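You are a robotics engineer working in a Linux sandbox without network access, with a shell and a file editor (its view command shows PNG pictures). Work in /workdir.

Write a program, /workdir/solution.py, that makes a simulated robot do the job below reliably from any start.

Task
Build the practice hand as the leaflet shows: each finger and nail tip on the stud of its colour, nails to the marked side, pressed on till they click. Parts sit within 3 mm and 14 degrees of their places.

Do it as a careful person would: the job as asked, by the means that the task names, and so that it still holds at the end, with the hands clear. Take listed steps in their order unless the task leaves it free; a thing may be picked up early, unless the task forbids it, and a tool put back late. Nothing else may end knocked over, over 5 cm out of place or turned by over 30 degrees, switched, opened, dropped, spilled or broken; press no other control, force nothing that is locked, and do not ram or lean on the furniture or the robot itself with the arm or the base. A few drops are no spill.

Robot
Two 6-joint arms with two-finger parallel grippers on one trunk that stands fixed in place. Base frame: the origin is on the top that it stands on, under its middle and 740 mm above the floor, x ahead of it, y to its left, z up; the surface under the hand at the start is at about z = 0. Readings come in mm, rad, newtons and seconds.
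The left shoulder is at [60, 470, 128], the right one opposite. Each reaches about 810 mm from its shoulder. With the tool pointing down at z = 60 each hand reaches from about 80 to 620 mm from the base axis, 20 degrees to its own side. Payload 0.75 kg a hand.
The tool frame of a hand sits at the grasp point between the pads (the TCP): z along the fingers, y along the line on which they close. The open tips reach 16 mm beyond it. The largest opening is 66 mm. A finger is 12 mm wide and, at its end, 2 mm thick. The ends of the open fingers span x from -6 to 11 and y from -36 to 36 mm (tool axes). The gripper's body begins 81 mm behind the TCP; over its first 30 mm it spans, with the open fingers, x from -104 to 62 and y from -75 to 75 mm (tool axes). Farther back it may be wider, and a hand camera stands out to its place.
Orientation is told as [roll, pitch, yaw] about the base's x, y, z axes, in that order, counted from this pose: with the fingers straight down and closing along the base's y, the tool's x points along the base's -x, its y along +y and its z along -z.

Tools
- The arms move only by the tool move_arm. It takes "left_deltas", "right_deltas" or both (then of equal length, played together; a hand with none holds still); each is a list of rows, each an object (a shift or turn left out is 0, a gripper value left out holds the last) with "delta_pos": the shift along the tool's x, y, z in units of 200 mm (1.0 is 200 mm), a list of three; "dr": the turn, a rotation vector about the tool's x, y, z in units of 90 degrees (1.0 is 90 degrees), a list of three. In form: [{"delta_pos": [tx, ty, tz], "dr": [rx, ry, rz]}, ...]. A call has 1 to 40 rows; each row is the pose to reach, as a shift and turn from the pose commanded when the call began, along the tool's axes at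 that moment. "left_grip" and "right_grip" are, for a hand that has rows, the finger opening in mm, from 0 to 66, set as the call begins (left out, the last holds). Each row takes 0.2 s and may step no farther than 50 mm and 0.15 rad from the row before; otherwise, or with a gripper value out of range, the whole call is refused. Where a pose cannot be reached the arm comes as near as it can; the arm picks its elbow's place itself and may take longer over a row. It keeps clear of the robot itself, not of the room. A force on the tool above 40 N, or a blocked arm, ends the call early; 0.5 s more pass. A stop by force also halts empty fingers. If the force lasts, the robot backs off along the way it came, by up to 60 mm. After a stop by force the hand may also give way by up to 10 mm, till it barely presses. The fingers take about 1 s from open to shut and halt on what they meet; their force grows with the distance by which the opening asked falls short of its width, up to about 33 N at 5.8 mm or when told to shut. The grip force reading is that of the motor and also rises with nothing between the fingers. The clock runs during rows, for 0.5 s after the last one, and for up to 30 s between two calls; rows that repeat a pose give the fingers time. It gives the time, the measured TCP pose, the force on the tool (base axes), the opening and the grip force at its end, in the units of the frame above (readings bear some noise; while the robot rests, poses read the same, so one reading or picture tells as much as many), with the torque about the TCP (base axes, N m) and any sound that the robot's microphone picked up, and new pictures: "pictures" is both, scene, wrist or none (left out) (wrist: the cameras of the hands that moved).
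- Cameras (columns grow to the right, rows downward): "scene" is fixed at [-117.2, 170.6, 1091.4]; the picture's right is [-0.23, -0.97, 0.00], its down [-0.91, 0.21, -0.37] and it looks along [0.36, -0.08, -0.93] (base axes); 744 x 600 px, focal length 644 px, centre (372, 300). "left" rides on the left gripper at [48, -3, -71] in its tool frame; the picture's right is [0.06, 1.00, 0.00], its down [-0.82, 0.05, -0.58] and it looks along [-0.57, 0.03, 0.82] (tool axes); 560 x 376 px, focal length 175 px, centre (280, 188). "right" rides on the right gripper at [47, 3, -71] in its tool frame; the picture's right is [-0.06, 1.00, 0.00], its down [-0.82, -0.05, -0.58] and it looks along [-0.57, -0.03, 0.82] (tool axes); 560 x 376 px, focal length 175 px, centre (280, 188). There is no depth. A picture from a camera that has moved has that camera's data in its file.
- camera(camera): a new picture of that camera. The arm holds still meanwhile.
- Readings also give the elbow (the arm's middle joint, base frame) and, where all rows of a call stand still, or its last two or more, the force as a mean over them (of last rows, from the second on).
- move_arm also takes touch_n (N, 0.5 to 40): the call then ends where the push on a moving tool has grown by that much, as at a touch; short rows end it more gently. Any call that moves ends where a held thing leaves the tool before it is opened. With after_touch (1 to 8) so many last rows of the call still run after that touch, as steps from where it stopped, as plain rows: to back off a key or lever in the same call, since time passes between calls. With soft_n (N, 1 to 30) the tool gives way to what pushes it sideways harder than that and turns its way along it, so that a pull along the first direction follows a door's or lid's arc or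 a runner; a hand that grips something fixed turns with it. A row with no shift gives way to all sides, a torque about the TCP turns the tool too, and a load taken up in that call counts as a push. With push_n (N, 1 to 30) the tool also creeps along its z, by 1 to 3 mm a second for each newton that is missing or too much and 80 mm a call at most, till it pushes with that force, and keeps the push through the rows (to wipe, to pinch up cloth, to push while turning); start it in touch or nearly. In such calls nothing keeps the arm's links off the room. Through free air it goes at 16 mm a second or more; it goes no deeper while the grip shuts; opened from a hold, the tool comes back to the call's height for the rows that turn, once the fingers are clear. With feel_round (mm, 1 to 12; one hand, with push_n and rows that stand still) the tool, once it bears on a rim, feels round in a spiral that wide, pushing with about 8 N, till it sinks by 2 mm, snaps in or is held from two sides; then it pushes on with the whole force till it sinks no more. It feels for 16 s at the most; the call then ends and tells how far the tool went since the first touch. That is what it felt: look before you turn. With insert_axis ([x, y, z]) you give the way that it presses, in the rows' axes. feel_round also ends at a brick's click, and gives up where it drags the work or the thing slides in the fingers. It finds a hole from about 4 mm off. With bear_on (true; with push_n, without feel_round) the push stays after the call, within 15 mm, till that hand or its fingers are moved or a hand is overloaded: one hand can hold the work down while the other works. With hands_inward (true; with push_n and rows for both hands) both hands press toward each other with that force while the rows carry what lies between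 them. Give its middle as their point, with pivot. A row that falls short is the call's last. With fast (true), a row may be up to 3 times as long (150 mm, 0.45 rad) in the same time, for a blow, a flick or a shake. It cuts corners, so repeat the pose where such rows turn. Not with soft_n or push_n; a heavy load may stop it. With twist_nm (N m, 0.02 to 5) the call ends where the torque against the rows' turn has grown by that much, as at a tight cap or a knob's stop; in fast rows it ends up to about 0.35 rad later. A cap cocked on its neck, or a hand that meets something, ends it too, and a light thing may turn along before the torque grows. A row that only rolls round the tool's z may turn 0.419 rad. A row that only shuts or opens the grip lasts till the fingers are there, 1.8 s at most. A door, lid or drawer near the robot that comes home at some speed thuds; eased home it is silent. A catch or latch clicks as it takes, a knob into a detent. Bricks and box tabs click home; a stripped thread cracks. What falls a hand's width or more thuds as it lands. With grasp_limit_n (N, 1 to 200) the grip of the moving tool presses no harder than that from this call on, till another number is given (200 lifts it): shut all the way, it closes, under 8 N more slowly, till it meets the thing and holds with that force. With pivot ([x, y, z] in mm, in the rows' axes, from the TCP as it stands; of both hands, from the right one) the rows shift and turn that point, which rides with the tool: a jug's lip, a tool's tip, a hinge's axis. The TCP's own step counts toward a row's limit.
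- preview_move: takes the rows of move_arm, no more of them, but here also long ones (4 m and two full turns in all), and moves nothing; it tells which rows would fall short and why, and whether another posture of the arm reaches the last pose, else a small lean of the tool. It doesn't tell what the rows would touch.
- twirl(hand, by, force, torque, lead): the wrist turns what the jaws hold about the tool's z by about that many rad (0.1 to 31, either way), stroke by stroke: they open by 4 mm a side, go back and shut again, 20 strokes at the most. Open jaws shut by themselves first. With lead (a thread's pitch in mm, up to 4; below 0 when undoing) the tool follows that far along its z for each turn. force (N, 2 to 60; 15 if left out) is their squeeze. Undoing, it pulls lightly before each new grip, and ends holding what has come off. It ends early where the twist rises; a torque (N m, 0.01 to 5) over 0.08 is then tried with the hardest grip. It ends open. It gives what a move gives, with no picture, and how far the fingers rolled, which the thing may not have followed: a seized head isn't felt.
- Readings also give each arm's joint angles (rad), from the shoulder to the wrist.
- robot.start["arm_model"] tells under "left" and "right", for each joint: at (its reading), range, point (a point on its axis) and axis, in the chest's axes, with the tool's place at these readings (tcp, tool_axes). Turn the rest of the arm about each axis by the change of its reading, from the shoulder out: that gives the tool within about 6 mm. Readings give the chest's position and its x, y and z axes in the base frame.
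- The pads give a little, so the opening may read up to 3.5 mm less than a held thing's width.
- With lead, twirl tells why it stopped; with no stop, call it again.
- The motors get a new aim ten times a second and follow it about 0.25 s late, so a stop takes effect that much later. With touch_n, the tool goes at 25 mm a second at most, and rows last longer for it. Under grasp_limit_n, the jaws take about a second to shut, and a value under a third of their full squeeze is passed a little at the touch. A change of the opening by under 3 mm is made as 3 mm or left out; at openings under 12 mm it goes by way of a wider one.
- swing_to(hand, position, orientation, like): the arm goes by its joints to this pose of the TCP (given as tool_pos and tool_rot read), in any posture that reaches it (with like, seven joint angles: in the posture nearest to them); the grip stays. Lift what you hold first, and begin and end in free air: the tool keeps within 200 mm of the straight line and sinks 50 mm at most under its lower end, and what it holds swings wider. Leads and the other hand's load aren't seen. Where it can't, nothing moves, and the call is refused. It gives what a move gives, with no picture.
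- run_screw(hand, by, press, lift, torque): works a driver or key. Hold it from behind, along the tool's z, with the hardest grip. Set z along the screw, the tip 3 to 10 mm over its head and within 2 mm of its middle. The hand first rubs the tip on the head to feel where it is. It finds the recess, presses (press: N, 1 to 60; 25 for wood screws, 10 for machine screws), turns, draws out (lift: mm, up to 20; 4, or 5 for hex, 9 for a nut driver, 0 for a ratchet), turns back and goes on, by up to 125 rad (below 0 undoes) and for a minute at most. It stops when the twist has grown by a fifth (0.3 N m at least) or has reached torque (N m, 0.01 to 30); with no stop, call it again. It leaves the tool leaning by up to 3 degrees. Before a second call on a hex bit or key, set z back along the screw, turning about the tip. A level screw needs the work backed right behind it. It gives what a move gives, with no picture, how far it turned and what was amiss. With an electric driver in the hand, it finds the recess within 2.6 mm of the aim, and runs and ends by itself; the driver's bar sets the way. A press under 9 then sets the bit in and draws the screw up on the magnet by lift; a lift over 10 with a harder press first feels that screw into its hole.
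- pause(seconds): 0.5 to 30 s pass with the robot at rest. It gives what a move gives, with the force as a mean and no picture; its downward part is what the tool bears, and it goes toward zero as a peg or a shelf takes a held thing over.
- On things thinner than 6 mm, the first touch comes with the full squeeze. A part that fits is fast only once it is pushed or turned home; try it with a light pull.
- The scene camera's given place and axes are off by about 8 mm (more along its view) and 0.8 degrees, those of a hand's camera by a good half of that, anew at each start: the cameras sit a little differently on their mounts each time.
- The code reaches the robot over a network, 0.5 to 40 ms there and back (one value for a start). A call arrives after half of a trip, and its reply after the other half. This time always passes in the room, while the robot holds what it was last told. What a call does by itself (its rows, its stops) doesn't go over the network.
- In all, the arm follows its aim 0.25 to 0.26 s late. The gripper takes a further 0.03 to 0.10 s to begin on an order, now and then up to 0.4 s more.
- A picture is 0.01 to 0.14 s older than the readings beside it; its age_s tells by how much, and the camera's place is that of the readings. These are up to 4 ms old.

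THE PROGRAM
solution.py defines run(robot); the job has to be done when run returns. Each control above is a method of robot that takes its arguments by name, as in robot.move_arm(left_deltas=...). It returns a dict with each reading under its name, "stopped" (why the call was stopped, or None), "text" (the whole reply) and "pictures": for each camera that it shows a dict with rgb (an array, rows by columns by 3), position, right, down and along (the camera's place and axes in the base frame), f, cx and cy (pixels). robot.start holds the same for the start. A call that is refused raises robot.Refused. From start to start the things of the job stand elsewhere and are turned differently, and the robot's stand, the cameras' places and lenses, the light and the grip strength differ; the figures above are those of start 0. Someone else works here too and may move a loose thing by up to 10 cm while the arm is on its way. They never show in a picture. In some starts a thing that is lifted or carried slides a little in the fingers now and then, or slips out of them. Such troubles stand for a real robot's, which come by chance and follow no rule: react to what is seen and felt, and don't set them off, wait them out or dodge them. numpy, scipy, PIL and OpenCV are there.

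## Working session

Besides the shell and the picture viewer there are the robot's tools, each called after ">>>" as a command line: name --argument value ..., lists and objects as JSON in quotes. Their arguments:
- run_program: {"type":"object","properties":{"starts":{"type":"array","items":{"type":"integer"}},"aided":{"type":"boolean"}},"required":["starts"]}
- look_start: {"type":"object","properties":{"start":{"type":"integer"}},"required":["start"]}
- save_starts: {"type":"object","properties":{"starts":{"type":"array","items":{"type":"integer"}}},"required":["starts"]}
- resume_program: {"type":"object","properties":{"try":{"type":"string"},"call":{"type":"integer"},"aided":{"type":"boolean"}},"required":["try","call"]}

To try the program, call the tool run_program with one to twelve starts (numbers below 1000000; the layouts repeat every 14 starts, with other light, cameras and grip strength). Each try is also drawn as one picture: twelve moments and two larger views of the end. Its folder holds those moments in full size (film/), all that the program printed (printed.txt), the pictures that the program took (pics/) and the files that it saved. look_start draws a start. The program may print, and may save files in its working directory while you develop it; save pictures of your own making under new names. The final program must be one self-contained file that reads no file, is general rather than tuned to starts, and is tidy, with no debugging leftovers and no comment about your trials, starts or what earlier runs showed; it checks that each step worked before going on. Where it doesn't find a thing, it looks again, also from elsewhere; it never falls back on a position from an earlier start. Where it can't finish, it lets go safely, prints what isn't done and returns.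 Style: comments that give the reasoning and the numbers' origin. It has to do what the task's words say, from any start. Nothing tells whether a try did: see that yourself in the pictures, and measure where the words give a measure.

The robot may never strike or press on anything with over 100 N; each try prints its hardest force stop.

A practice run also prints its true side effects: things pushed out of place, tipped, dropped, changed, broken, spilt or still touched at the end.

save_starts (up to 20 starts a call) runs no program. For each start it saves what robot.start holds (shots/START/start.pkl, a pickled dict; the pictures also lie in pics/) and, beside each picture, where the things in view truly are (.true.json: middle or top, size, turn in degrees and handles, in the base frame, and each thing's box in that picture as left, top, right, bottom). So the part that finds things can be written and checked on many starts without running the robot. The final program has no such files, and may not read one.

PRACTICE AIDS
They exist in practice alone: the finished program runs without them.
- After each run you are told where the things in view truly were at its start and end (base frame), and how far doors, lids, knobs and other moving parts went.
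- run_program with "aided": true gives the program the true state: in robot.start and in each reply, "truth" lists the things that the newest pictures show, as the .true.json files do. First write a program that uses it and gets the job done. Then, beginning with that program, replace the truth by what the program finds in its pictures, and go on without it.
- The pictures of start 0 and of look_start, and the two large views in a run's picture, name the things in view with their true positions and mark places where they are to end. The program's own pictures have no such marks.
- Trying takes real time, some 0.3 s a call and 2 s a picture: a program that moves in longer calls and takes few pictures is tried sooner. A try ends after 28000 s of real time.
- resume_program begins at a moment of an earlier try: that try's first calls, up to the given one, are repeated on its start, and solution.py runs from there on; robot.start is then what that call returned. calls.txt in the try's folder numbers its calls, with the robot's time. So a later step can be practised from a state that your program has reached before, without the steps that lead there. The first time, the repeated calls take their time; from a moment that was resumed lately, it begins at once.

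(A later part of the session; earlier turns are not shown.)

```bash
cd /workdir && cat src/i_building.py
```

```text
# --------------------------------------------------------------------------------------
# Building
# --------------------------------------------------------------------------------------

# A socket takes its stud from about 1 mm off, which is also how well the stud is seen.
# So it is felt for, at the likeliest of these offsets from where it was seen.
OFFSETS = np.stack(combinations(np.arange(-4.8, 5, 0.4), np.arange(-4.8, 5, 0.4), [0.0]), 1)
TOUCHES = 5
LIGHT_PUSH = 4.5  # N; a part on a stud's edge swivels in the jaws from about 8
STIR, TWIST = 1.5, 7 * DEG  # a socket has about 10 degrees of play on its stud, either way
ROUNDS, SETBACKS = 12, 6  # looks at a part, or setbacks with it, before it is put off
TIGHT = 7.0  # a grasp that costs more than this grazes something


def bell(offsets, width):
    return np.exp(-0.5 * (offsets ** 2).sum(-1) / width ** 2)


class Builder(Lookout):

    def __init__(self, robot):
        super().__init__(robot)
        self.taken = (None, None)  # the part that was picked up last, and from where

    def build(self):
        """Mounts the parts in the leaflet's order. One that was put off is tried once more."""
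        for lap, part in itertools.product((1, 2), self.scene.parts):
            if pkey(part) not in G.get('only', pkey(part)): continue  #dbg
            for _ in range(ROUNDS):
                if part.mounted or part.failures >= lap * SETBACKS or not self.has_stud(part):
                    break
                if self.scene.stand is not None: snapshot(self, 'inspect', part)  #dbg
                try:
                    self.inspect(part)
                    self.advance(part)
                except (Setback, ValueError, cv2.error) as setback:
                    if not isinstance(setback, Setback): say(traceback.format_exc())  #dbg
                    print(f"The {part.name}: {setback}.")
                    part.failures += 1
                    give_up(self)  #dbg
                    self.recover()
        try:
            self.park()
        except Setback as setback:
            print(f"While parking: {setback}.")
        missing = [part.name for part in self.scene.parts if not part.mounted]
        print(f"Not mounted: {', '.join(missing)}." if missing else "All ten parts have clicked home.")

    def has_stud(self, part):
        """Whether the stud for a part is in place; a nail tip's is on top of its finger."""
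        return not part.is_nail or any(other.mounted and other.colour == part.colour for other in self.scene.parts)

    def advance(self, part):
        """Takes a part one step on: out of a corner, onto its foot, or onto its stud."""
        planner = Planner(self.scene, part, self.arms.values())
        if part.upright() and (plan := planner.for_seat()):
            self.pick(plan, part)
            return self.mount(plan.arm, part)
        after = planner.for_seat(here=False)
        if after is None:
            raise Setback("its stud is out of reach")
        if self.move(planner, after):
            return
        # It may be a neighbour that is in the way; failing that, the board goes farther off.
        middle = place(part.pose, part.middle)
        gaps = {other: np.linalg.norm(place(other.pose, other.middle) - middle) for other in self.scene.loose()}
        for other in sorted(gaps, key=gaps.get)[1:]:
            if gaps[other] < 85 and self.move(Planner(self.scene, other, self.arms.values())):
                return
        if not (slide := planner.for_board()):
            raise Setback("there is no way to take hold of it")
        self.slide_board(slide)

    def move(self, planner, after=None):
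        """Puts a part in a free place, or slides the board off it. False if neither helps."""
        part, (plan, upright) = planner.part, planner.for_moving()
        say('move', pkey(part), plan and round(plan.cost, 1), upright)  #dbg
        if (plan is None or plan.cost > TIGHT) and (slide := planner.for_board()):
            eased = copy.copy(self.scene)
            eased.boards = {**eased.boards, slide.side: slide.board}
            better, _ = Planner(eased, part, self.arms.values()).for_moving()
            say('eased', better and round(better.cost, 1))  #dbg
            if better and (plan is None or better.cost < plan.cost - 2):
                self.slide_board(slide)
                return True
        if plan:
            self.pick(plan, part)
            self.set_down(plan.arm, part, upright, after if upright else None)
        return plan is not None

    def slide_board(self, slide):
        """Slides a board with the shut fingertips, and looks where things have ended up."""
        scene, arm = self.scene, self.use(slide.arm.hand)
        TAG[0] = 'slide'; say('slide', place(slide.start, PINCH), place(slide.end, PINCH))  #dbg
        arm.travel(shifted(slide.start, 30 * UP), Room(scene), 0)
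        arm.line(shifted(slide.start, 15 * UP))
        arm.settle(shifted(slide.start, 15 * UP))
        arm.line(slide.start, step=4)
        say('in', place(arm.tool, PINCH) - place(slide.start, PINCH), arm.reply[arm.hand + '_force'])  #dbg
        arm.line(slide.end, step=5)
        say('slid', place(arm.tool, PINCH) - place(slide.end, PINCH), arm.reply[arm.hand + '_force'])  #dbg
        arm.line(shifted(blend(slide.end, slide.start, 0.3), 30 * UP))
        riding = slide.board @ inverse(scene.boards[slide.side])
        near = [part for part in scene.loose() if part.pose[1, 3] * SIDE[slide.side] > 0]
        for part in near:
            if scene.beyond_boards(place(part.pose, part.middle)) < 0:
                part.pose = riding @ part.pose
        scene.boards[slide.side] = slide.board
        views = self.low_views(slide.side)
        scene.fit_boards(views, 40)
        for part in near:
            fit = scene.fit_part(part, views, part.pose, spread=8.0)
            part.pose = fit.pose if fit.score > FAINT else part.pose
        tell_board(self, slide)  #dbg

    def go_down(self, plan, part):
        """Brings the open jaws down round a part, by a last look from just above it."""
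        arm, rise = self.use(plan.arm.hand), headroom(part, part.upright())
        tell_plan(plan, part)  #dbg
        arm.travel(withdrawn(part.pose @ plan.grasp, rise), Room(self.scene), plan.opening)
        fit = self.scene.fit_level(part, arm.look())
        moved = np.linalg.norm(place(fit.pose, part.middle) - place(part.pose, part.middle))
        say('hover', round(fit.score, 2), place(fit.pose, part.middle) - place(part.pose, part.middle))  #dbg
        if fit.score < GONE or moved > 6:
            raise Setback("it is not where it was")
        part.pose = fit.pose
        tell_part(self, part, 'hover')  #dbg
        tool = part.pose @ plan.grasp
        arm.line(withdrawn(tool, rise - 10))
        arm.settle(withdrawn(tool, rise - 10))
        return arm, tool

    def pick(self, plan, part):
        TAG[0] = 'pick ' + pkey(part)  #dbg
        arm, tool = self.go_down(plan, part)
        arm.line(tool, step=8)
        say('down', place(arm.tool, PINCH) - place(tool, PINCH), arm.reply[arm.hand + '_force'])  #dbg
        if np.linalg.norm(place(arm.tool, PINCH) - place(tool, PINCH)) > 6:
            raise Setback("the jaws did not get down round it")
        arm.settle(tool)
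        say('at grasp', place(arm.tool, PINCH) - place(tool, PINCH), arm.reply[arm.hand + '_force'])  #dbg
        # The pads give by about 2 mm. End to end, they may meet a nail tip's dome or its point.
        if endwise(plan.grasp):
            arm.grip(0, squeeze=10)
            least, most, middle = part.length - (18 if part.is_nail else 5), part.length + 2, part.middle
        else:
            arm.grip(0)
            least, most, middle = 2 * part.radius - 5.5, 2 * part.radius + 1, place(plan.grasp, PINCH)[2] * UP
        say('width', arm.opening, least, most)  #dbg
        if not least < arm.opening < most:
            raise Setback(f"the jaws shut to {arm.opening:.0f} mm, not on it")
        # The jaws have set the part midway between them, and square to them.
        held = inverse(arm.tool) @ part.pose
        middle, square = place(held, middle), turn(np.cross(held[:3, 2], plan.grasp[2, :3]) * [1, 0, 1])
        rise, part.pose, self.taken = headroom(part, part.upright()), None, (part, part.pose)
        arm.hold(part, pose(middle * [1, 0, 1], square) @ pose(-middle) @ held)
        arm.back_off(rise)

    def look_in_hand(self, arm, part, doubt=0.0):
        """A picture that tells how the held part sits; the part is then blanked out of it.
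        A slip by less than doubt (mm, or twice as many degrees) is put down to the picture."""
        view = arm.look()
        fit = fit_held(part, view, arm.held)
        tell_held(self, arm, part, fit)  #dbg
        if not arm.holding:
            raise Setback("it has slipped out")
        slip = inverse(arm.held) @ fit.pose
        if fit.score > FAINT and max(np.linalg.norm(slip[:3, 3]), np.linalg.norm(turn_vector(slip)) / (2 * DEG)) > doubt:
            say('slip taken over')  #dbg
            arm.hold(part, fit.pose)
        hide(view, place(view.tool @ arm.held, part.shape.corners))
        return view

    def set_down(self, arm, part, upright, after=None):
        TAG[0] = 'set ' + pkey(part)  #dbg
        target = Planner(self.scene, part).resting_place(arm, upright, after)
        if target is None:
            raise Setback("there is no place to set it down")
        self.lower(arm, part, target)

    def lower(self, arm, part, target):
        upright = part.upright(target)
        say('target', target[:3, 3])  #dbg
        arm.travel(shifted(target @ inverse(arm.held), 30 * UP), Room(self.scene))
        if upright:
            self.look_in_hand(arm, part)
        tool = target @ inverse(arm.held)
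        arm.line(shifted(tool, 5 * UP))
        arm.settle(shifted(tool, 5 * UP), arm.held[:3, 3])
        # The arm is soft: aimed a little too deep, it sets the part down with a few newtons.
        arm.line(shifted(tool, -1.5 * UP), step=3)
        say('down', place(arm.tool, arm.held[:3, 3]) - target[:3, 3], arm.reply[arm.hand + '_force'])  #dbg
        arm.release(arm.opening + RELEASE_GAP)
        part.pose = target
        arm.back_off(headroom(part, upright))

    def mount(self, arm, part):
        """Carries the held part to its stud and presses it on."""
        snapshot(self, 'mount', part)  #dbg
        arm.clicked = False
        # How the part was gripped is better known than a picture can tell, unless it will not go on so.
        for doubt in (2.5, 0.0):
            if (seat := self.feel_for_stud(arm, part, self.sight_seat(arm, part, doubt))) is not None:
                break
        else:
            raise Setback("it does not go onto its stud")
        if not self.press(arm, part, seat):
            raise Setback("it did not click home")
        part.mounted = True
        arm.release(2 * part.radius + RELEASE_GAP)
        arm.back_off(place(seat, (part.length + 22) * UP)[2] - place(arm.tool, PINCH)[2])
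        tell_mounted(self, arm, part)  #dbg
        self.view_stand(arm)

    def view_stand(self, arm):
        """Fits the stand anew with an empty hand, which hides nothing of the row of studs."""
        scene = self.scene
        broadside = bearing(scene.stand[:3, 1]) + np.array([0, np.pi])
        view = self.look_at(arm, place(scene.stand, [-14, 0, 125]), 170, 30 * DEG, broadside)
        fit = scene.fit_stand([view], scene.stand)
        tell_stand(self, fit, 'overview')  #dbg
        if fit.score < FAINT:
            self.lost_track = True
        else:
            scene.stand = fit.pose

    def sight_seat(self, arm, part, doubt):
        """The seat's pose, seen from either side of the row so that the held part hides little."""
        scene, views = self.scene, []
        for side in (30, -30):
            home, room = scene.stand @ part.seat @ inverse(arm.held), Room(scene)
            height, share, back = combinations(np.arange(35, 130, 10), (1, 0.6, 0.3), (0, 15, 30))
            inward = heading(bearing(SHOULDER[arm.hand] - home[:3, 3]))
            tools = shifted(np.array([home] * len(height)), np.outer(height, UP)
                            + np.outer(side * share, home[:3, 1]) + np.outer(back, inward))
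            joints = arm.calibration.joints(tools)
            best, _ = cheapest(height / 30 + 4 * (1 - share) + back / 15 + strain(joints),
                               lambda i: room.arm_crowding(arm.calibration, joints[i], arm.opening, arm.load, 6))
            if best is not None:
                arm.travel(tools[best], room)
                views.append(self.look_in_hand(arm, part, doubt))
        fit = scene.fit_stand(views, scene.stand, swing=0.004) if views else Fit(None, 0.0, -1.0)
        tell_stand(self, fit)  #dbg
        if fit.score < GONE:
            self.lost_track = True
            raise Setback("the stand is not where it was")
        scene.stand = fit.pose
        seat = scene.fit_seat(part, views)
        say('seat', (inverse(scene.stand @ part.seat) @ seat)[:3, 3])  #dbg
        return seat

    def feel_for_stud(self, arm, part, seat):
        """Touches down with the held part till it goes on, and gives the seat as felt; or None.
        Each miss lowers the odds round it."""
        joints = arm.calibration.joints(seat @ inverse(arm.held))[None]
        if not np.isfinite(joints).all() or Room(self.scene, part).arm_crowding(arm.calibration, joints, arm.opening) > 2.5:
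            raise Setback("the hand has no room at its stud")
        odds, chances = bell(OFFSETS - arm.misaim, 1.4), bell(OFFSETS[:, None] - OFFSETS, 0.9)
        raised = 0.0
        for touch in range(TOUCHES):
            aim = OFFSETS[np.argmax(chances @ odds)]
            say('aim', aim)  #dbg
            self.touch_down(arm, part, shifted(seat, aim + raised * UP))
            # If the part stops above the stud's top, it reaches lower in the jaws than was thought.
            raised = np.clip(arm.height_over(seat) - STUD_HEIGHT, raised, 3)
            on = self.slip_on(arm, part, shifted(seat, aim + raised * UP), [TWIST, -TWIST] if touch else [])
            reached = (arm.tool @ arm.held - seat)[:3, 3] * [1, 1, 0]
            if on:
                arm.misaim = (arm.misaim + reached) / 2
                return shifted(seat, reached + raised * UP)
            odds *= 1 - 0.8 * np.maximum(bell(OFFSETS - aim, 1.0), bell(OFFSETS - reached, 1.0))
            arm.line(shifted(arm.tool, max(STUD_HEIGHT + 3 + raised - arm.height_over(seat), 2) * UP))
        arm.line(shifted(arm.tool, 15 * UP))
        return None

    def touch_down(self, arm, part, seat):
        """Lowers the held part straight to 4 mm under its stud's top; the soft arm makes that gentle."""
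        home, foot = seat @ inverse(arm.held), arm.held[:3, 3]
        if arm.height_over(seat) > STUD_HEIGHT + 11:
            over = shifted(home, arm.height_over(seat) * UP)
            arm.line(over)
            arm.settle(over, foot, 2)
        above = shifted(home, (STUD_HEIGHT + 3) * UP)
        arm.line(above, step=8)
        arm.settle(above, foot)
        tell_seat(self, arm, part, seat, 'above')  #dbg
        arm.line(shifted(home, (STUD_HEIGHT - 4) * UP))
        tell_seat(self, arm, part, seat, 'touch')  #dbg

    def slip_on(self, arm, part, seat, twists):
        """Works the held part onto its stud with a few newtons. True if it is well past the chamfers,
        which are 2 mm deep, and too rough to guide it unless it is stirred."""
        wiggles, sinking = [0.0, *twists], True
        while not arm.clicked and (before := arm.height_over(seat)) > 4 and (sinking or wiggles and before > 6):
            say('wiggle', 0 if sinking else 1 if wiggles[0] == 0 else 2 if wiggles[0] > 0 else 3)  #dbg
            if sinking:
                arm.bear_down(LIGHT_PUSH)
            else:
                arm.bear_down(LIGHT_PUSH, STIR, wiggles.pop(0) - arm.yaw_over(seat))
            tell_seat(self, arm, part, seat, 'step')  #dbg
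            sinking = arm.height_over(seat) < min(before - 1.2, STUD_HEIGHT - 2)
        return arm.clicked or arm.height_over(seat) < 6

    def press(self, arm, part, seat):
        """Presses a part that is on its stud home. True if it has clicked."""
        if self.push_till_click(arm, part, seat):
            return True
        fit = fit_held(part, arm.look(), inverse(arm.tool) @ seat)
        tell_held(self, arm, part, fit)  #dbg
        if (arm.tool @ fit.pose)[2, 2] < np.cos(10 * DEG):  # it has keeled over, and would fall if let go
            return False
        # A weak grip slides along the part. Higher up, the jaws bear on a nail tip's dome or on a
        # finger's shoulder. There they close on its stud's flat, so they had best be square to it.
        low = inverse(arm.held)
        rise = part.length - (14.5 if part.is_nail else 2.5) - place(low, PINCH)[2]
        highs = about_axis(2, np.arctan(low[0, 1] / low[1, 1]) * np.array([0, 1]), rise * UP) @ low
        best, _ = best_choice(np.array([4.0, 0.0]), [(arm, Room(self.scene, part), seat @ highs, arm.opening)])
        for grasp in (highs[best or 0], low):
            self.regrip(arm, part, seat, grasp)
            if self.push_till_click(arm, part, seat):
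                return True
        return False

    def push_till_click(self, arm, part, seat):
        """Pushes ever harder; a part clicks at about 15 N if it is turned right within 8 degrees.
        A twist that helped it on is halved, in case it was not needed."""
        half = arm.yaw_over(seat) / 2
        for yaw, force in ((half, 16), (half, 22), (TWIST, 22), (-TWIST, 22), (0, 28)):
            # A hand that gets below the seat is sliding along the part.
            if arm.clicked or arm.height_over(seat) < -4:
                break
            if abs(yaw - arm.yaw_over(seat)) > 2 * DEG:  # under a hard push it would slip in the jaws
                arm.bear_down(LIGHT_PUSH, twist=yaw - arm.yaw_over(seat))
                tell_seat(self, arm, part, seat, 'turned')  #dbg
            arm.bear_down(force)
            tell_seat(self, arm, part, seat, 'pushed %d' % force)  #dbg
        arm.bear_down(0)
        return arm.clicked

    def regrip(self, arm, part, seat, grasp):
        """Takes another hold on a part that stands on its stud."""
        arm.release(2 * part.radius + RELEASE_GAP)
        arm.line(seat @ grasp, step=8)
        arm.settle(seat @ grasp)
        arm.grip(0)
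        arm.hold(part, inverse(grasp))
        if not arm.holding:
            raise Setback("it has fallen off its stud")
        tell_seat(self, arm, part, seat, 'regrip w=%.1f' % arm.opening)  #dbg

    def recover(self):
        """After a setback the hand sets down what it still holds, and backs away."""
        TAG[0] = 'recover'  #dbg
        arm, (part, origin) = self.arms[self.busy or "left"], self.taken
        ways = [lambda: self.set_down(arm, part, True), lambda: self.set_down(arm, part, False),
                lambda: self.lower(arm, part, origin)]
        for way in ways:
            if arm.holding:
                try:
                    arm.take_aim()
                    arm.back_off(2 * STUD_HEIGHT)  # the part may still be on its stud
                    return way()
                except Setback as setback:
                    print(f"While setting the {part.name} down: {setback}.")
        try:
            arm.take_aim()
            if arm.opening > 5:  # shut fingertips may be in a hole
                arm.release(arm.opening + 8)
            arm.forget_load()
            arm.back_off(40)
        except Setback as setback:
            print(f"While backing away: {setback}.")


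def run(robot):
    Builder(robot).build()
```

```bash
cd /workdir && cat src/g_looking.py && cat src/h_planning.py
```

```text
# --------------------------------------------------------------------------------------
# Looking
# --------------------------------------------------------------------------------------

WIDE_OPEN = 66.0
# High views for the left arm, mirrored for the right: x, y, z, yaw, lean, roll (degrees).
# They cover its half of the table and work every joint, as the calibration needs.
SURVEY = [(220, 250, 250, 0, -10, 0), (150, 210, 240, 80, -5, 0), (60, 250, 240, 0, 0, -10),
          (170, 290, 240, -90, -5, 0), (150, 170, 240, -80, -15, 0), (170, 40, 270, -90, 0, 0),
          (190, 260, 240, -135, -35, 0), (240, 240, 250, -170, -5, 10)]
PARKED = (300, 360, 320, 0, 0, 0)


def combinations(*choices):
    """One flat array for each list of choices, running through all their combinations."""
    return [grid.ravel() for grid in np.meshgrid(*choices, indexing="ij")]


def tool_poses(positions, yaws, leans, rolls=0.0):
    """A stack of tool poses. At yaw 0 the camera looks along x; a lean above 0 lowers it."""
    yaws, leans, rolls = np.broadcast_arrays(yaws, leans, rolls)
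    return (about_axis(2, yaws, positions) @ pose(rotation=POINTING_DOWN)
            @ about_axis(1, -leans, 0) @ about_axis(0, rolls, 0))


class Lookout:
    """The two arms as carriers of cameras, and the scene as they see it."""

    def __init__(self, robot):
        self.scene = Scene()
        self.arms = {hand: Arm(robot, hand) for hand in SIDE}
        self.busy, self.lost_track = None, True
        # Each look round is made from somewhat elsewhere than the one before.
        self.shifts = itertools.cycle((0, 25, -20, 45))

    def use(self, hand):
        """An arm to work with. The other one is parked first, out of its reach."""
        if self.busy not in (None, hand):
            self.park()
        self.busy = hand
        return self.arms[hand]

    def park(self):
        if self.busy:
            self.go_near(self.arms[self.busy], PARKED)
            self.busy = None

    def go_near(self, arm, wish):
        """Goes to a pose of the SURVEY kind, or to the nearest one that is clear of the room."""
        side, room = SIDE[arm.hand], Room(self.scene)
        x, y, z, yaw, lean, roll = wish
        dx, dy, dz, more = combinations((-30, 0, 30, 60), (-60, -30, 0), (0, 30), (-12, 0, 12))
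        tools = tool_poses(np.c_[x + dx, (y + dy) * side, z + dz], yaw * side * DEG,
                           (lean + more) * DEG, roll * side * DEG)
        joints = arm.calibration.joints(tools)
        best, _ = cheapest(np.sqrt(dx ** 2 + dy ** 2 + dz ** 2) / 30 + abs(more) / 12 + 0.3 * strain(joints),
                           lambda i: room.arm_crowding(arm.calibration, joints[i], WIDE_OPEN, berth=15))
        if best is None:
            raise Setback(f"the {arm.hand} arm finds no clear place")
        arm.travel(tools[best], room, WIDE_OPEN)

    def look_at(self, arm, target, distance, zenith, azimuths=AROUND, but=None):
        """A picture of a point, from about that distance, that angle from the vertical and
        one of those bearings, as far as the room allows."""
        room, calibration = Room(self.scene), arm.calibration
        toward, steeper, farther, yaw, lean = combinations(
            azimuths[0] + np.arange(0, 360, 20) * DEG, np.array([-14, 0]) * DEG, (1, 1.25, 1.6),
            np.arange(0, 360, 20) * DEG, np.arange(-30, 46, 12.5) * DEG)
        tilt = np.maximum(zenith + steeper, 0)
        sight = np.c_[np.sin(tilt) * np.cos(toward), np.sin(tilt) * np.sin(toward), np.cos(tilt)]
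        tools = tool_poses(np.zeros(3), toward + yaw, lean)
        cameras = tools @ calibration.mount
        tools[:, :3, 3] = target + (distance * farther)[:, None] * sight - cameras[:, :3, 3]
        # The point is to show near the picture's middle, above the fingers or between them.
        local = np.einsum("nij,ni->nj", cameras[:, :3, :3], -sight)
        right, down = (local[:, :2] / np.maximum(local[:, 2:], 0.1)).T
        aside = (right / 0.6) ** 2 + ((down + 0.35) / 0.32) ** 2
        aside[(abs(right) > 0.1) & (down > 0.3 * abs(right) - 0.48)] = np.inf
        joints = calibration.joints(tools)
        costs = (np.where(aside < 2, 0.7 * aside, np.inf) + strain(joints) - 3 * steeper + 4 * (farther - 1)
                 + 3 * abs(wrap(toward[:, None] - azimuths)).min(1) + 0.4 * abs(joints - arm.joints).max(1))
        sight_room = Room(self.scene, but)

        def crowding(i):
            line = target + np.arange(14, 100, 8)[:, None] * sight[i, None]
            return (room.arm_crowding(calibration, joints[i], WIDE_OPEN, berth=8)
                    + 0.3 * np.minimum(sight_room.crowding(line, 0.0), 1))

        best, _ = cheapest(np.nan_to_num(costs, nan=np.inf, posinf=np.inf), crowding)
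        if best is None:
            raise Setback(f"the {arm.hand} arm finds no place to look from")
        arm.travel(tools[best], room, WIDE_OPEN)
        return arm.look(WIDE_OPEN)

    def high_views(self, hand, shift=0.0):
        arm, views = self.use(hand), []
        for wish in SURVEY:
            self.go_near(arm, np.add(wish, [shift, -shift, abs(shift), 0, 0, 0]))
            views.append(arm.look(WIDE_OPEN))
        return views

    def low_views(self, hand):
        """Views from over each edge of a board: into the corner beside it, and slantwise
        at the parts in its holes, whose colours hardly show from straight above."""
        arm, board, views = self.use(hand), self.scene.boards[hand], []
        for outward in (X, Y, -X, -Y):
            edge = place(board, outward * np.r_[BOARD_HALF, 0])
            try:
                views.append(self.look_at(arm, edge, 195, 12 * DEG, [bearing(board[:3, :3] @ outward)]))
            except Setback as setback:
                print(f"One view is left out: {setback}.")
        return views

    def survey(self):
        """Finds everything that is not yet built in; the first time, it calibrates the arms."""
        scene, views, first = self.scene, [], not self.scene.boards
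        calibrations = {hand: arm.calibration for hand, arm in self.arms.items()}
        for shift in itertools.islice(self.shifts, 2):
            views += self.high_views("left", shift) + self.high_views("right", shift)
            if first:
                scene.boards = calibrate(calibrations, views)
            if scene.boards:
                break
        else:
            raise Setback("the parts boards are not to be seen")
        before = dict(scene.boards)
        scene.fit_boards(views, 150)
        for side, board in scene.first_boards.items():  # someone else's move of a board is not the robot's
            if np.linalg.norm((scene.boards[side] - before[side])[:3, 3]) > 25:
                scene.first_boards[side] = scene.boards[side] @ inverse(before[side]) @ board
        scene.leaflet, scene.stand = find_leaflet(views), scene.find_stand(views)
        # Until the parts are found, the room has to take it that they stand anywhere.
        scene.parts_unknown = True
        try:
            views += self.low_views("right") + self.low_views("left")
        finally:
            scene.parts_unknown = False
        if first:
            scene.boards = calibrate(calibrations, views) or scene.boards
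            scene.stand, scene.first_boards = scene.find_stand(views), dict(scene.boards)
        scene.find_parts(views, [part for part in scene.parts if not part.mounted], least=0.0)
        self.lost_track = False
        tell_scene(self)  #dbg

    def inspect(self, part):
        """Two close views of a loose part, from two sides, and what lies round it."""
        if part.pose is None or self.lost_track:
            self.survey()
        if part.pose is None:
            part.ruled_out.clear()
            raise Setback("it is not to be seen")
        scene, middle = self.scene, place(part.pose, part.middle)
        arm, zenith = self.use("left" if middle[1] > 0 else "right"), (50 if part.upright() else 32) * DEG
        views = [self.look_at(arm, middle, 115, zenith, but=part)]
        across = bearing(views[0].eye - middle) + np.array([110, -110, 150, -150]) * DEG
        views.append(self.look_at(arm, middle, 115, zenith, across, part))
        scene.fit_boards(views, 5)
        scene.fit_neighbours(part, views)
        # Close up a part scores 0.5 and more; in a poor light less will have to do.
        scene.find_parts(views, [part], max(0.4 - 0.1 * part.failures, FAINT), middle)
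        tell_part(self, part, 'inspect')  #dbg
        if part.pose is None:
            part.ruled_out.append(middle)
        if part.pose is None or np.linalg.norm(place(part.pose, part.middle) - middle) > 40:
            self.lost_track = True  # its board may have been moved with it
            raise Setback("it is not where it was")
        part.ruled_out.clear()
        if part.upright() and not part.is_nail:
            self.find_nail_side(arm, part, views)

    def find_nail_side(self, arm, part, views):
        """Turns an upright finger's pose to its creases, walking round it till they face the camera."""
        middle, votes = place(part.pose, part.middle), [self.scene.crease_votes(part, view) for view in views]
        for _ in range(4):
            side, share = nail_side(np.sum(votes, 0))
            faced = min(abs(wrap(bearing(view.eye - middle) - side)) for view in views)
            say('creases', round(side / DEG), round(share, 2), round(faced / DEG))  #dbg
            if share > 0.5 and faced < 50 * DEG:
                break
            views.append(self.look_at(arm, middle, 105, 52 * DEG, [side], part))
            votes.append(self.scene.crease_votes(part, views[-1]))
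        side, share = nail_side(np.sum(votes, 0))
        if share < 0.3:
            raise Setback("its creases are not to be seen")
        part.pose = flat_pose(*part.pose[:2, 3], side + np.pi / 2, part.pose[2, 3])
        tell_part(self, part, 'creased')  #dbg


# --------------------------------------------------------------------------------------
# Choosing how to take a part and where to put it
# --------------------------------------------------------------------------------------

# The grasp is the tool's pose in the part's frame; the opening is that on the way in.
Plan = collections.namedtuple("Plan", "arm grasp opening cost")
# A board is slid by the shut fingertips, from one tool pose to another; it ends at the last pose.
Slide = collections.namedtuple("Slide", "arm side start end board")
RELEASE_GAP = 16.0  # how far the jaws open beyond a part; a nail's shell can cling to one for 5 mm
# Angles between the tool and a lying part's axis (above 0: the camera ends up below).
# With the first kind, the gripper clears the table both before and after the part is raised.
RAISING_LEANS = (45, 52, 60, -38, -45)
LIFTING_LEANS = (75, 90, 105, 120, -60, -75, -90, -105, -120)


def grasp_poses(heights, yaws, leans, reaches=None):
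    """Tool poses in a part's frame. The pinch lies on the part's axis at that height, or
    is set back so that the tips' foremost corner just reaches so far past the axis."""
    tools = tool_poses(np.zeros(3), yaws, leans)
    tools[:, :3, 3] = np.outer(heights, UP) - tools[:, :3, :3] @ PINCH
    if reaches is not None:
        corner = TIP_CORNERS[0] - PINCH
        beyond = corner[2] * abs(np.sin(leans)) + corner[0] * abs(np.cos(leans)) - reaches
        tools[:, :3, 3] -= (np.sign(leans) * beyond)[:, None] * np.c_[np.cos(yaws), np.sin(yaws), 0 * yaws]
    return tools


def side_grasps(part, heights, rolls, leans, reaches):
    """Grasps from above on a lying part; a roll turns them about its axis."""
    upward = bearing(part.pose[2, :3])
    return grasp_poses(heights, upward + rolls + np.pi * (leans > 0), leans, reaches)


def endwise(grasp):
    """Whether a grasp closes along the part's axis."""
    return abs(grasp[2, 1]) > 0.7


def headroom(part, upright):
    """How far the jaws have to rise from a grasp to be well clear of the part."""
    return part.length if upright else 2 * part.radius + 12


def best_choice(costs, stations):
    """The best index (or None) and its cost. Each station is (arm, room, tool poses, openings): for a
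    choice to do, its pose has to be in reach and clear at every station."""
    joints = [arm.calibration.joints(tools) for arm, _, tools, _ in stations]

    def crowding(batch):
        worst = np.zeros(len(batch))
        for q, (arm, room, _, openings) in zip(joints, stations):
            i = batch[(left := worst < 1)]
            if len(i):
                worst[left] = np.maximum(worst[left], room.arm_crowding(
                    arm.calibration, q[i], np.broadcast_to(openings, len(q))[i]))
        return worst

    return cheapest(costs + np.max([strain(q) for q in joints], 0), crowding)


class Planner:
    """The choices for one part in the scene as it now stands."""

    def __init__(self, scene, part, arms=()):
        # After failures the costs are shaken up, so that the same thing is not tried again.
        self.failures, self.chance = part.failures, np.random.default_rng(part.failures)
        self.scene, self.part, self.room = scene, part, Room(scene, part)
        self.arms = sorted(arms, key=lambda arm: -SIDE[arm.hand] * part.pose[1, 3])  # the nearer one first

    def visit(self, arm, tools, openings, upright):
        """The stations of going down to tool poses and up again."""
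        rise = headroom(self.part, upright)
        return [(arm, self.room, withdrawn(tools, share * rise), openings) for share in (0, 0.5, 1)]

    def choose(self, grasps, costs, openings, here=True, seat=False):
        """The best of the grasps for where the part is, for its seat, or for both."""
        part = self.part
        costs = costs + self.chance.uniform(0, self.failures, len(costs))
        for arm in self.arms:
            stations = self.visit(arm, part.pose @ grasps, openings, part.upright()) if here else []
            if seat:
                home = self.scene.stand @ part.seat @ grasps
                stations += [(arm, self.room, home, 2 * part.radius - 1),
                             *self.visit(arm, home, 2 * part.radius + RELEASE_GAP, True)]
            best, cost = best_choice(costs, stations)
            if best is not None:
                return Plan(arm, grasps[best], openings[best], cost)
        return None

    def for_seat(self, here=True):
        """A grasp of an upright part that also serves to press it on.

        It is low, since a part that is pinched high up keels over under the push, and it
        closes about across the row of studs, where the neighbours leave room. A slight
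        lean gives the camera a better view of the part.
        """
        low = 11.0 if self.part.is_nail else 13.0
        height, half, skew, lean, gap = combinations(
            (0, 1.5, 3), (0, np.pi), np.array([0, -12, 12, -24, 24]) * DEG, np.arange(-30, 31, 6) * DEG, (14, 9))
        costs = height / 3 + abs(skew) / (20 * DEG) + ((lean - 5 * DEG) / (15 * DEG)) ** 2 + 14 / gap
        return self.choose(grasp_poses(low + height, half + skew, lean), costs, 2 * self.part.radius + gap, here, True)

    def for_carrying(self):
        """Any grasp of an upright part."""
        height, yaw, lean, gap = combinations(
            (13, 16), np.arange(0, 360, 15) * DEG, np.arange(-40, 41, 10) * DEG, (14, 9))
        return self.choose(grasp_poses(height, yaw, lean), (lean / (25 * DEG)) ** 2 + 14 / gap,
                           2 * self.part.radius + gap)

    def for_lying(self, leans):
        """A grasp of a lying part, with one of these angles between the tool and its axis."""
        part = self.part
        # A nail tip is only round below its dome; a finger is held near its middle.
        body = part.length - STUD_HEIGHT
        middle, step = (12.0, 1.5) if part.is_nail else (0.55 * body, 0.14 * body)
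        aside, roll, lean, reach, gap = combinations(
            (0, -1, 1, -2, 2), np.arange(-36, 37, 12) * DEG, np.array(leans) * DEG, (5.5, 4.5, 3.5, 2.5), (14, 9, 6))
        costs = 0.35 * aside ** 2 + (roll / (22 * DEG)) ** 2 + (5.5 - reach) / 1.2 + 14 / gap
        grasps = side_grasps(part, middle + step * aside, roll, lean, reach)
        return self.choose(grasps, costs, 2 * part.radius + gap)

    def for_ends(self):
        """A grasp of a lying part by its two ends, for where its sides leave no room."""
        part = self.part
        lean, flip, aside, deeper = combinations(
            np.arange(-40, 41, 8) * DEG, (1, -1), (0, -2, 2, -4, 4), (2, 1, 0, -1))
        grasps = about_axis(2, bearing(part.pose[2, :3]) + lean, part.middle) @ about_axis(0, flip * np.pi / 2, 0)
        grasps = grasps @ pose(rotation=turn(-np.pi / 2 * Y)) @ about_axis(2, 0 * lean, np.c_[aside, 0 * aside, deeper] - PINCH)
        opening = min(part.length + 14, WIDE_OPEN)
        costs = abs(lean) / (25 * DEG) + (aside / 2.5) ** 2 + (2 - deeper) / 2 + 14 / (opening - part.length)
        return self.choose(grasps, costs, np.full(len(costs), opening))

    def for_moving(self):
        """The best grasp to move the part by, or None; and whether it lets it be set upright."""
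        if self.part.upright():
            return self.for_carrying(), True
        plans = [self.for_lying(RAISING_LEANS)]
        if plans[0] is None or plans[0].cost > 5:
            # To lay it elsewhere first takes one more round, which is worth it in a tight spot.
            plans += [plan._replace(cost=plan.cost + 3)
                      for plan in (self.for_lying(LIFTING_LEANS), self.for_ends()) if plan]
        best = min(filter(None, plans), key=lambda plan: plan.cost, default=None)
        return best, best is plans[0]

    def for_board(self, gain=17.0):
        """How to slide the board beside the part that far from it, or None. The fingertips
        pull it by an empty hole or push on its edge."""
        scene, middle = self.scene, place(self.part.pose, self.part.middle)
        side = "left" if middle[1] > 0 else "right"
        board, room = scene.boards[side], Room(scene, side)
        local = place(inverse(board), middle)[:2]
        beyond = abs(local) - BOARD_HALF
        if not 0 < beyond.max() < 70:
            return None
        inward = -np.sign(local) * (beyond == beyond.max())
        pushes = [(np.r_[hole, HOLE_FLOOR + 0.5], turn(swing * DEG * UP)[:2, :2] @ inward)
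                  for hole in BOARD_HOLES for swing in (0, 25, -25)]
        pushes += [(np.r_[BOARD_HALF * (share * inward[::-1] - inward) - 16 * inward, 8.0], inward)
                   for share in np.linspace(-0.9, 0.9, 10)]
        slides, costs = [], []
        for tip, way in pushes:
            # Friction spread evenly under the board makes it shift with the force, and turn
            # with the force's moment over the square of its radius of gyration.
            lever, squared = np.array([-tip[1], tip[0]]), BOARD_HALF @ BOARD_HALF / 3
            shift = np.linalg.solve(np.eye(2) + np.outer(lever, lever) / squared, way)
            spin = lever @ shift / squared
            length = gain / max(inward @ (shift + spin * np.array([-local[1], local[0]])), 0.1)
            moved = board @ flat_pose(*length * shift, length * spin)
            # The fingertips go some 6 mm before they bear on the wood.
            slides.append([place(board, tip), place(board, tip + np.r_[(length + 6) * way, 0]), moved])
            costs.append(length / 10 + self.disturbance(side, moved) + 0.5 * (tip[2] < HOLE_FLOOR)
                         + self.chance.uniform(0, self.failures))
        k, yaw, lean = combinations(range(len(slides)), np.arange(0, 360, 30) * DEG, np.array([0, -18, 18]) * DEG)
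        tools = tool_poses(np.zeros(3), yaw, lean)
        tip = place(tools, TIP_CORNERS.mean(0))
        starts, ends = (shifted(tools, np.array([slide[i] for slide in slides])[k] - tip) for i in (0, 1))
        arm = next(arm for arm in self.arms if arm.hand == side)
        best, _ = best_choice(np.array(costs)[k] + abs(lean) / (18 * DEG), [
            (arm, room, shifted(at, height * UP), 0.0) for at in (starts, ends) for height in (0, 30)])
        return None if best is None else Slide(arm, side, starts[best], ends[best], slides[k[best]][2])

    def disturbance(self, side, board):
        """A cost for a board's new pose. It has to stay well within the 50 mm and 30 degrees
        that the task allows, and must not shove a part into a corner."""
        scene, away = self.scene, inverse(self.scene.first_boards[side]) @ board
        shift, spin = np.linalg.norm(away[:3, 3]), abs(bearing(away[:3, 0]))
        outline, cost = Solid(board, BOARD_HALF, (-99, 99), 1), shift / 15 + spin / (5 * DEG)
        fixed = ((np.zeros(3), MAST_RADIUS), (SHOULDER[side] * [1, 1, 0], PLATE_RADIUS), (scene.stand[:3, 3], STAND_RADIUS))
        if shift > 38 or spin > 15 * DEG or min(outline.distance(at) - radius for at, radius in fixed) < 5:
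            return np.inf
        for part in scene.loose():
            middle = place(part.pose, part.middle)
            if middle[2] < BOARD_TOP and outline.distance(middle) < part.radius and part is not self.part:
                cost += 2 + 6 * (np.linalg.norm((middle - SHOULDER[side])[:2]) < 175)
        return cost

    def resting_place(self, arm, upright, after):
        """A free place to stand or lay the held part, where the next plan can take it up."""
        part, scene, grasp = self.part, self.scene, inverse(arm.held)
        x, y = combinations(np.arange(16, 380, 18), np.arange(-380, 381, 18))
        spots = np.c_[x, y, 0 * x].astype(float)
        spots[:, 2] = scene.surface(spots)
        extent, edge = part.radius if upright else part.length / 2, scene.beyond_boards(spots)
        holes = np.linalg.norm((spots[:, None] - scene.holes())[..., :2], axis=-1).min(1)
        # The arm is most at ease, from all sides, about 380 mm from its shoulder.
        costs = (((np.linalg.norm((spots - SHOULDER[arm.hand])[:, :2], axis=1) - 380) / 70) ** 2
                 + np.linalg.norm(spots - arm.tool[:3, 3], axis=1) / 200 + (edge > 0))
        for other in scene.loose():
            costs += np.maximum(90 - np.linalg.norm(spots - place(other.pose, other.middle), axis=1), 0) / 15
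        good = np.flatnonzero(((edge < -extent - 8) | (edge > extent + 30)) & (holes > HOLE_RADIUS + part.radius + 5)
                              & (self.room.free_space(spots + 60 * UP) > 35))
        k, yaw = combinations(good[np.argsort(costs[good])[:70]], np.arange(0, 360, 15) * DEG)
        # A part is laid down with the gripper straight above it.
        attitude = pose() if upright else pose((-part.length / 2, 0, part.radius - 0.7), turn(np.pi / 2 * Y)
                                               @ turn(-bearing(grasp[:3, 2]) * UP))
        places = about_axis(2, yaw, spots[k]) @ attitude
        stations = self.visit(arm, places @ grasp, min(arm.opening + RELEASE_GAP, WIDE_OPEN), upright)
        if after:
            stations += self.visit(after.arm, places @ after.grasp, after.opening, upright)
        elif not upright:
            raising = grasp_poses(*np.array([[part.length / 2], [bearing(grasp[:3, 2])], [60 * DEG], [3.0]]))
            stations += self.visit(arm, places @ raising, 2 * part.radius + 14, False)
        best, _ = best_choice(costs[k], stations)
        return None if best is None else places[best]
```

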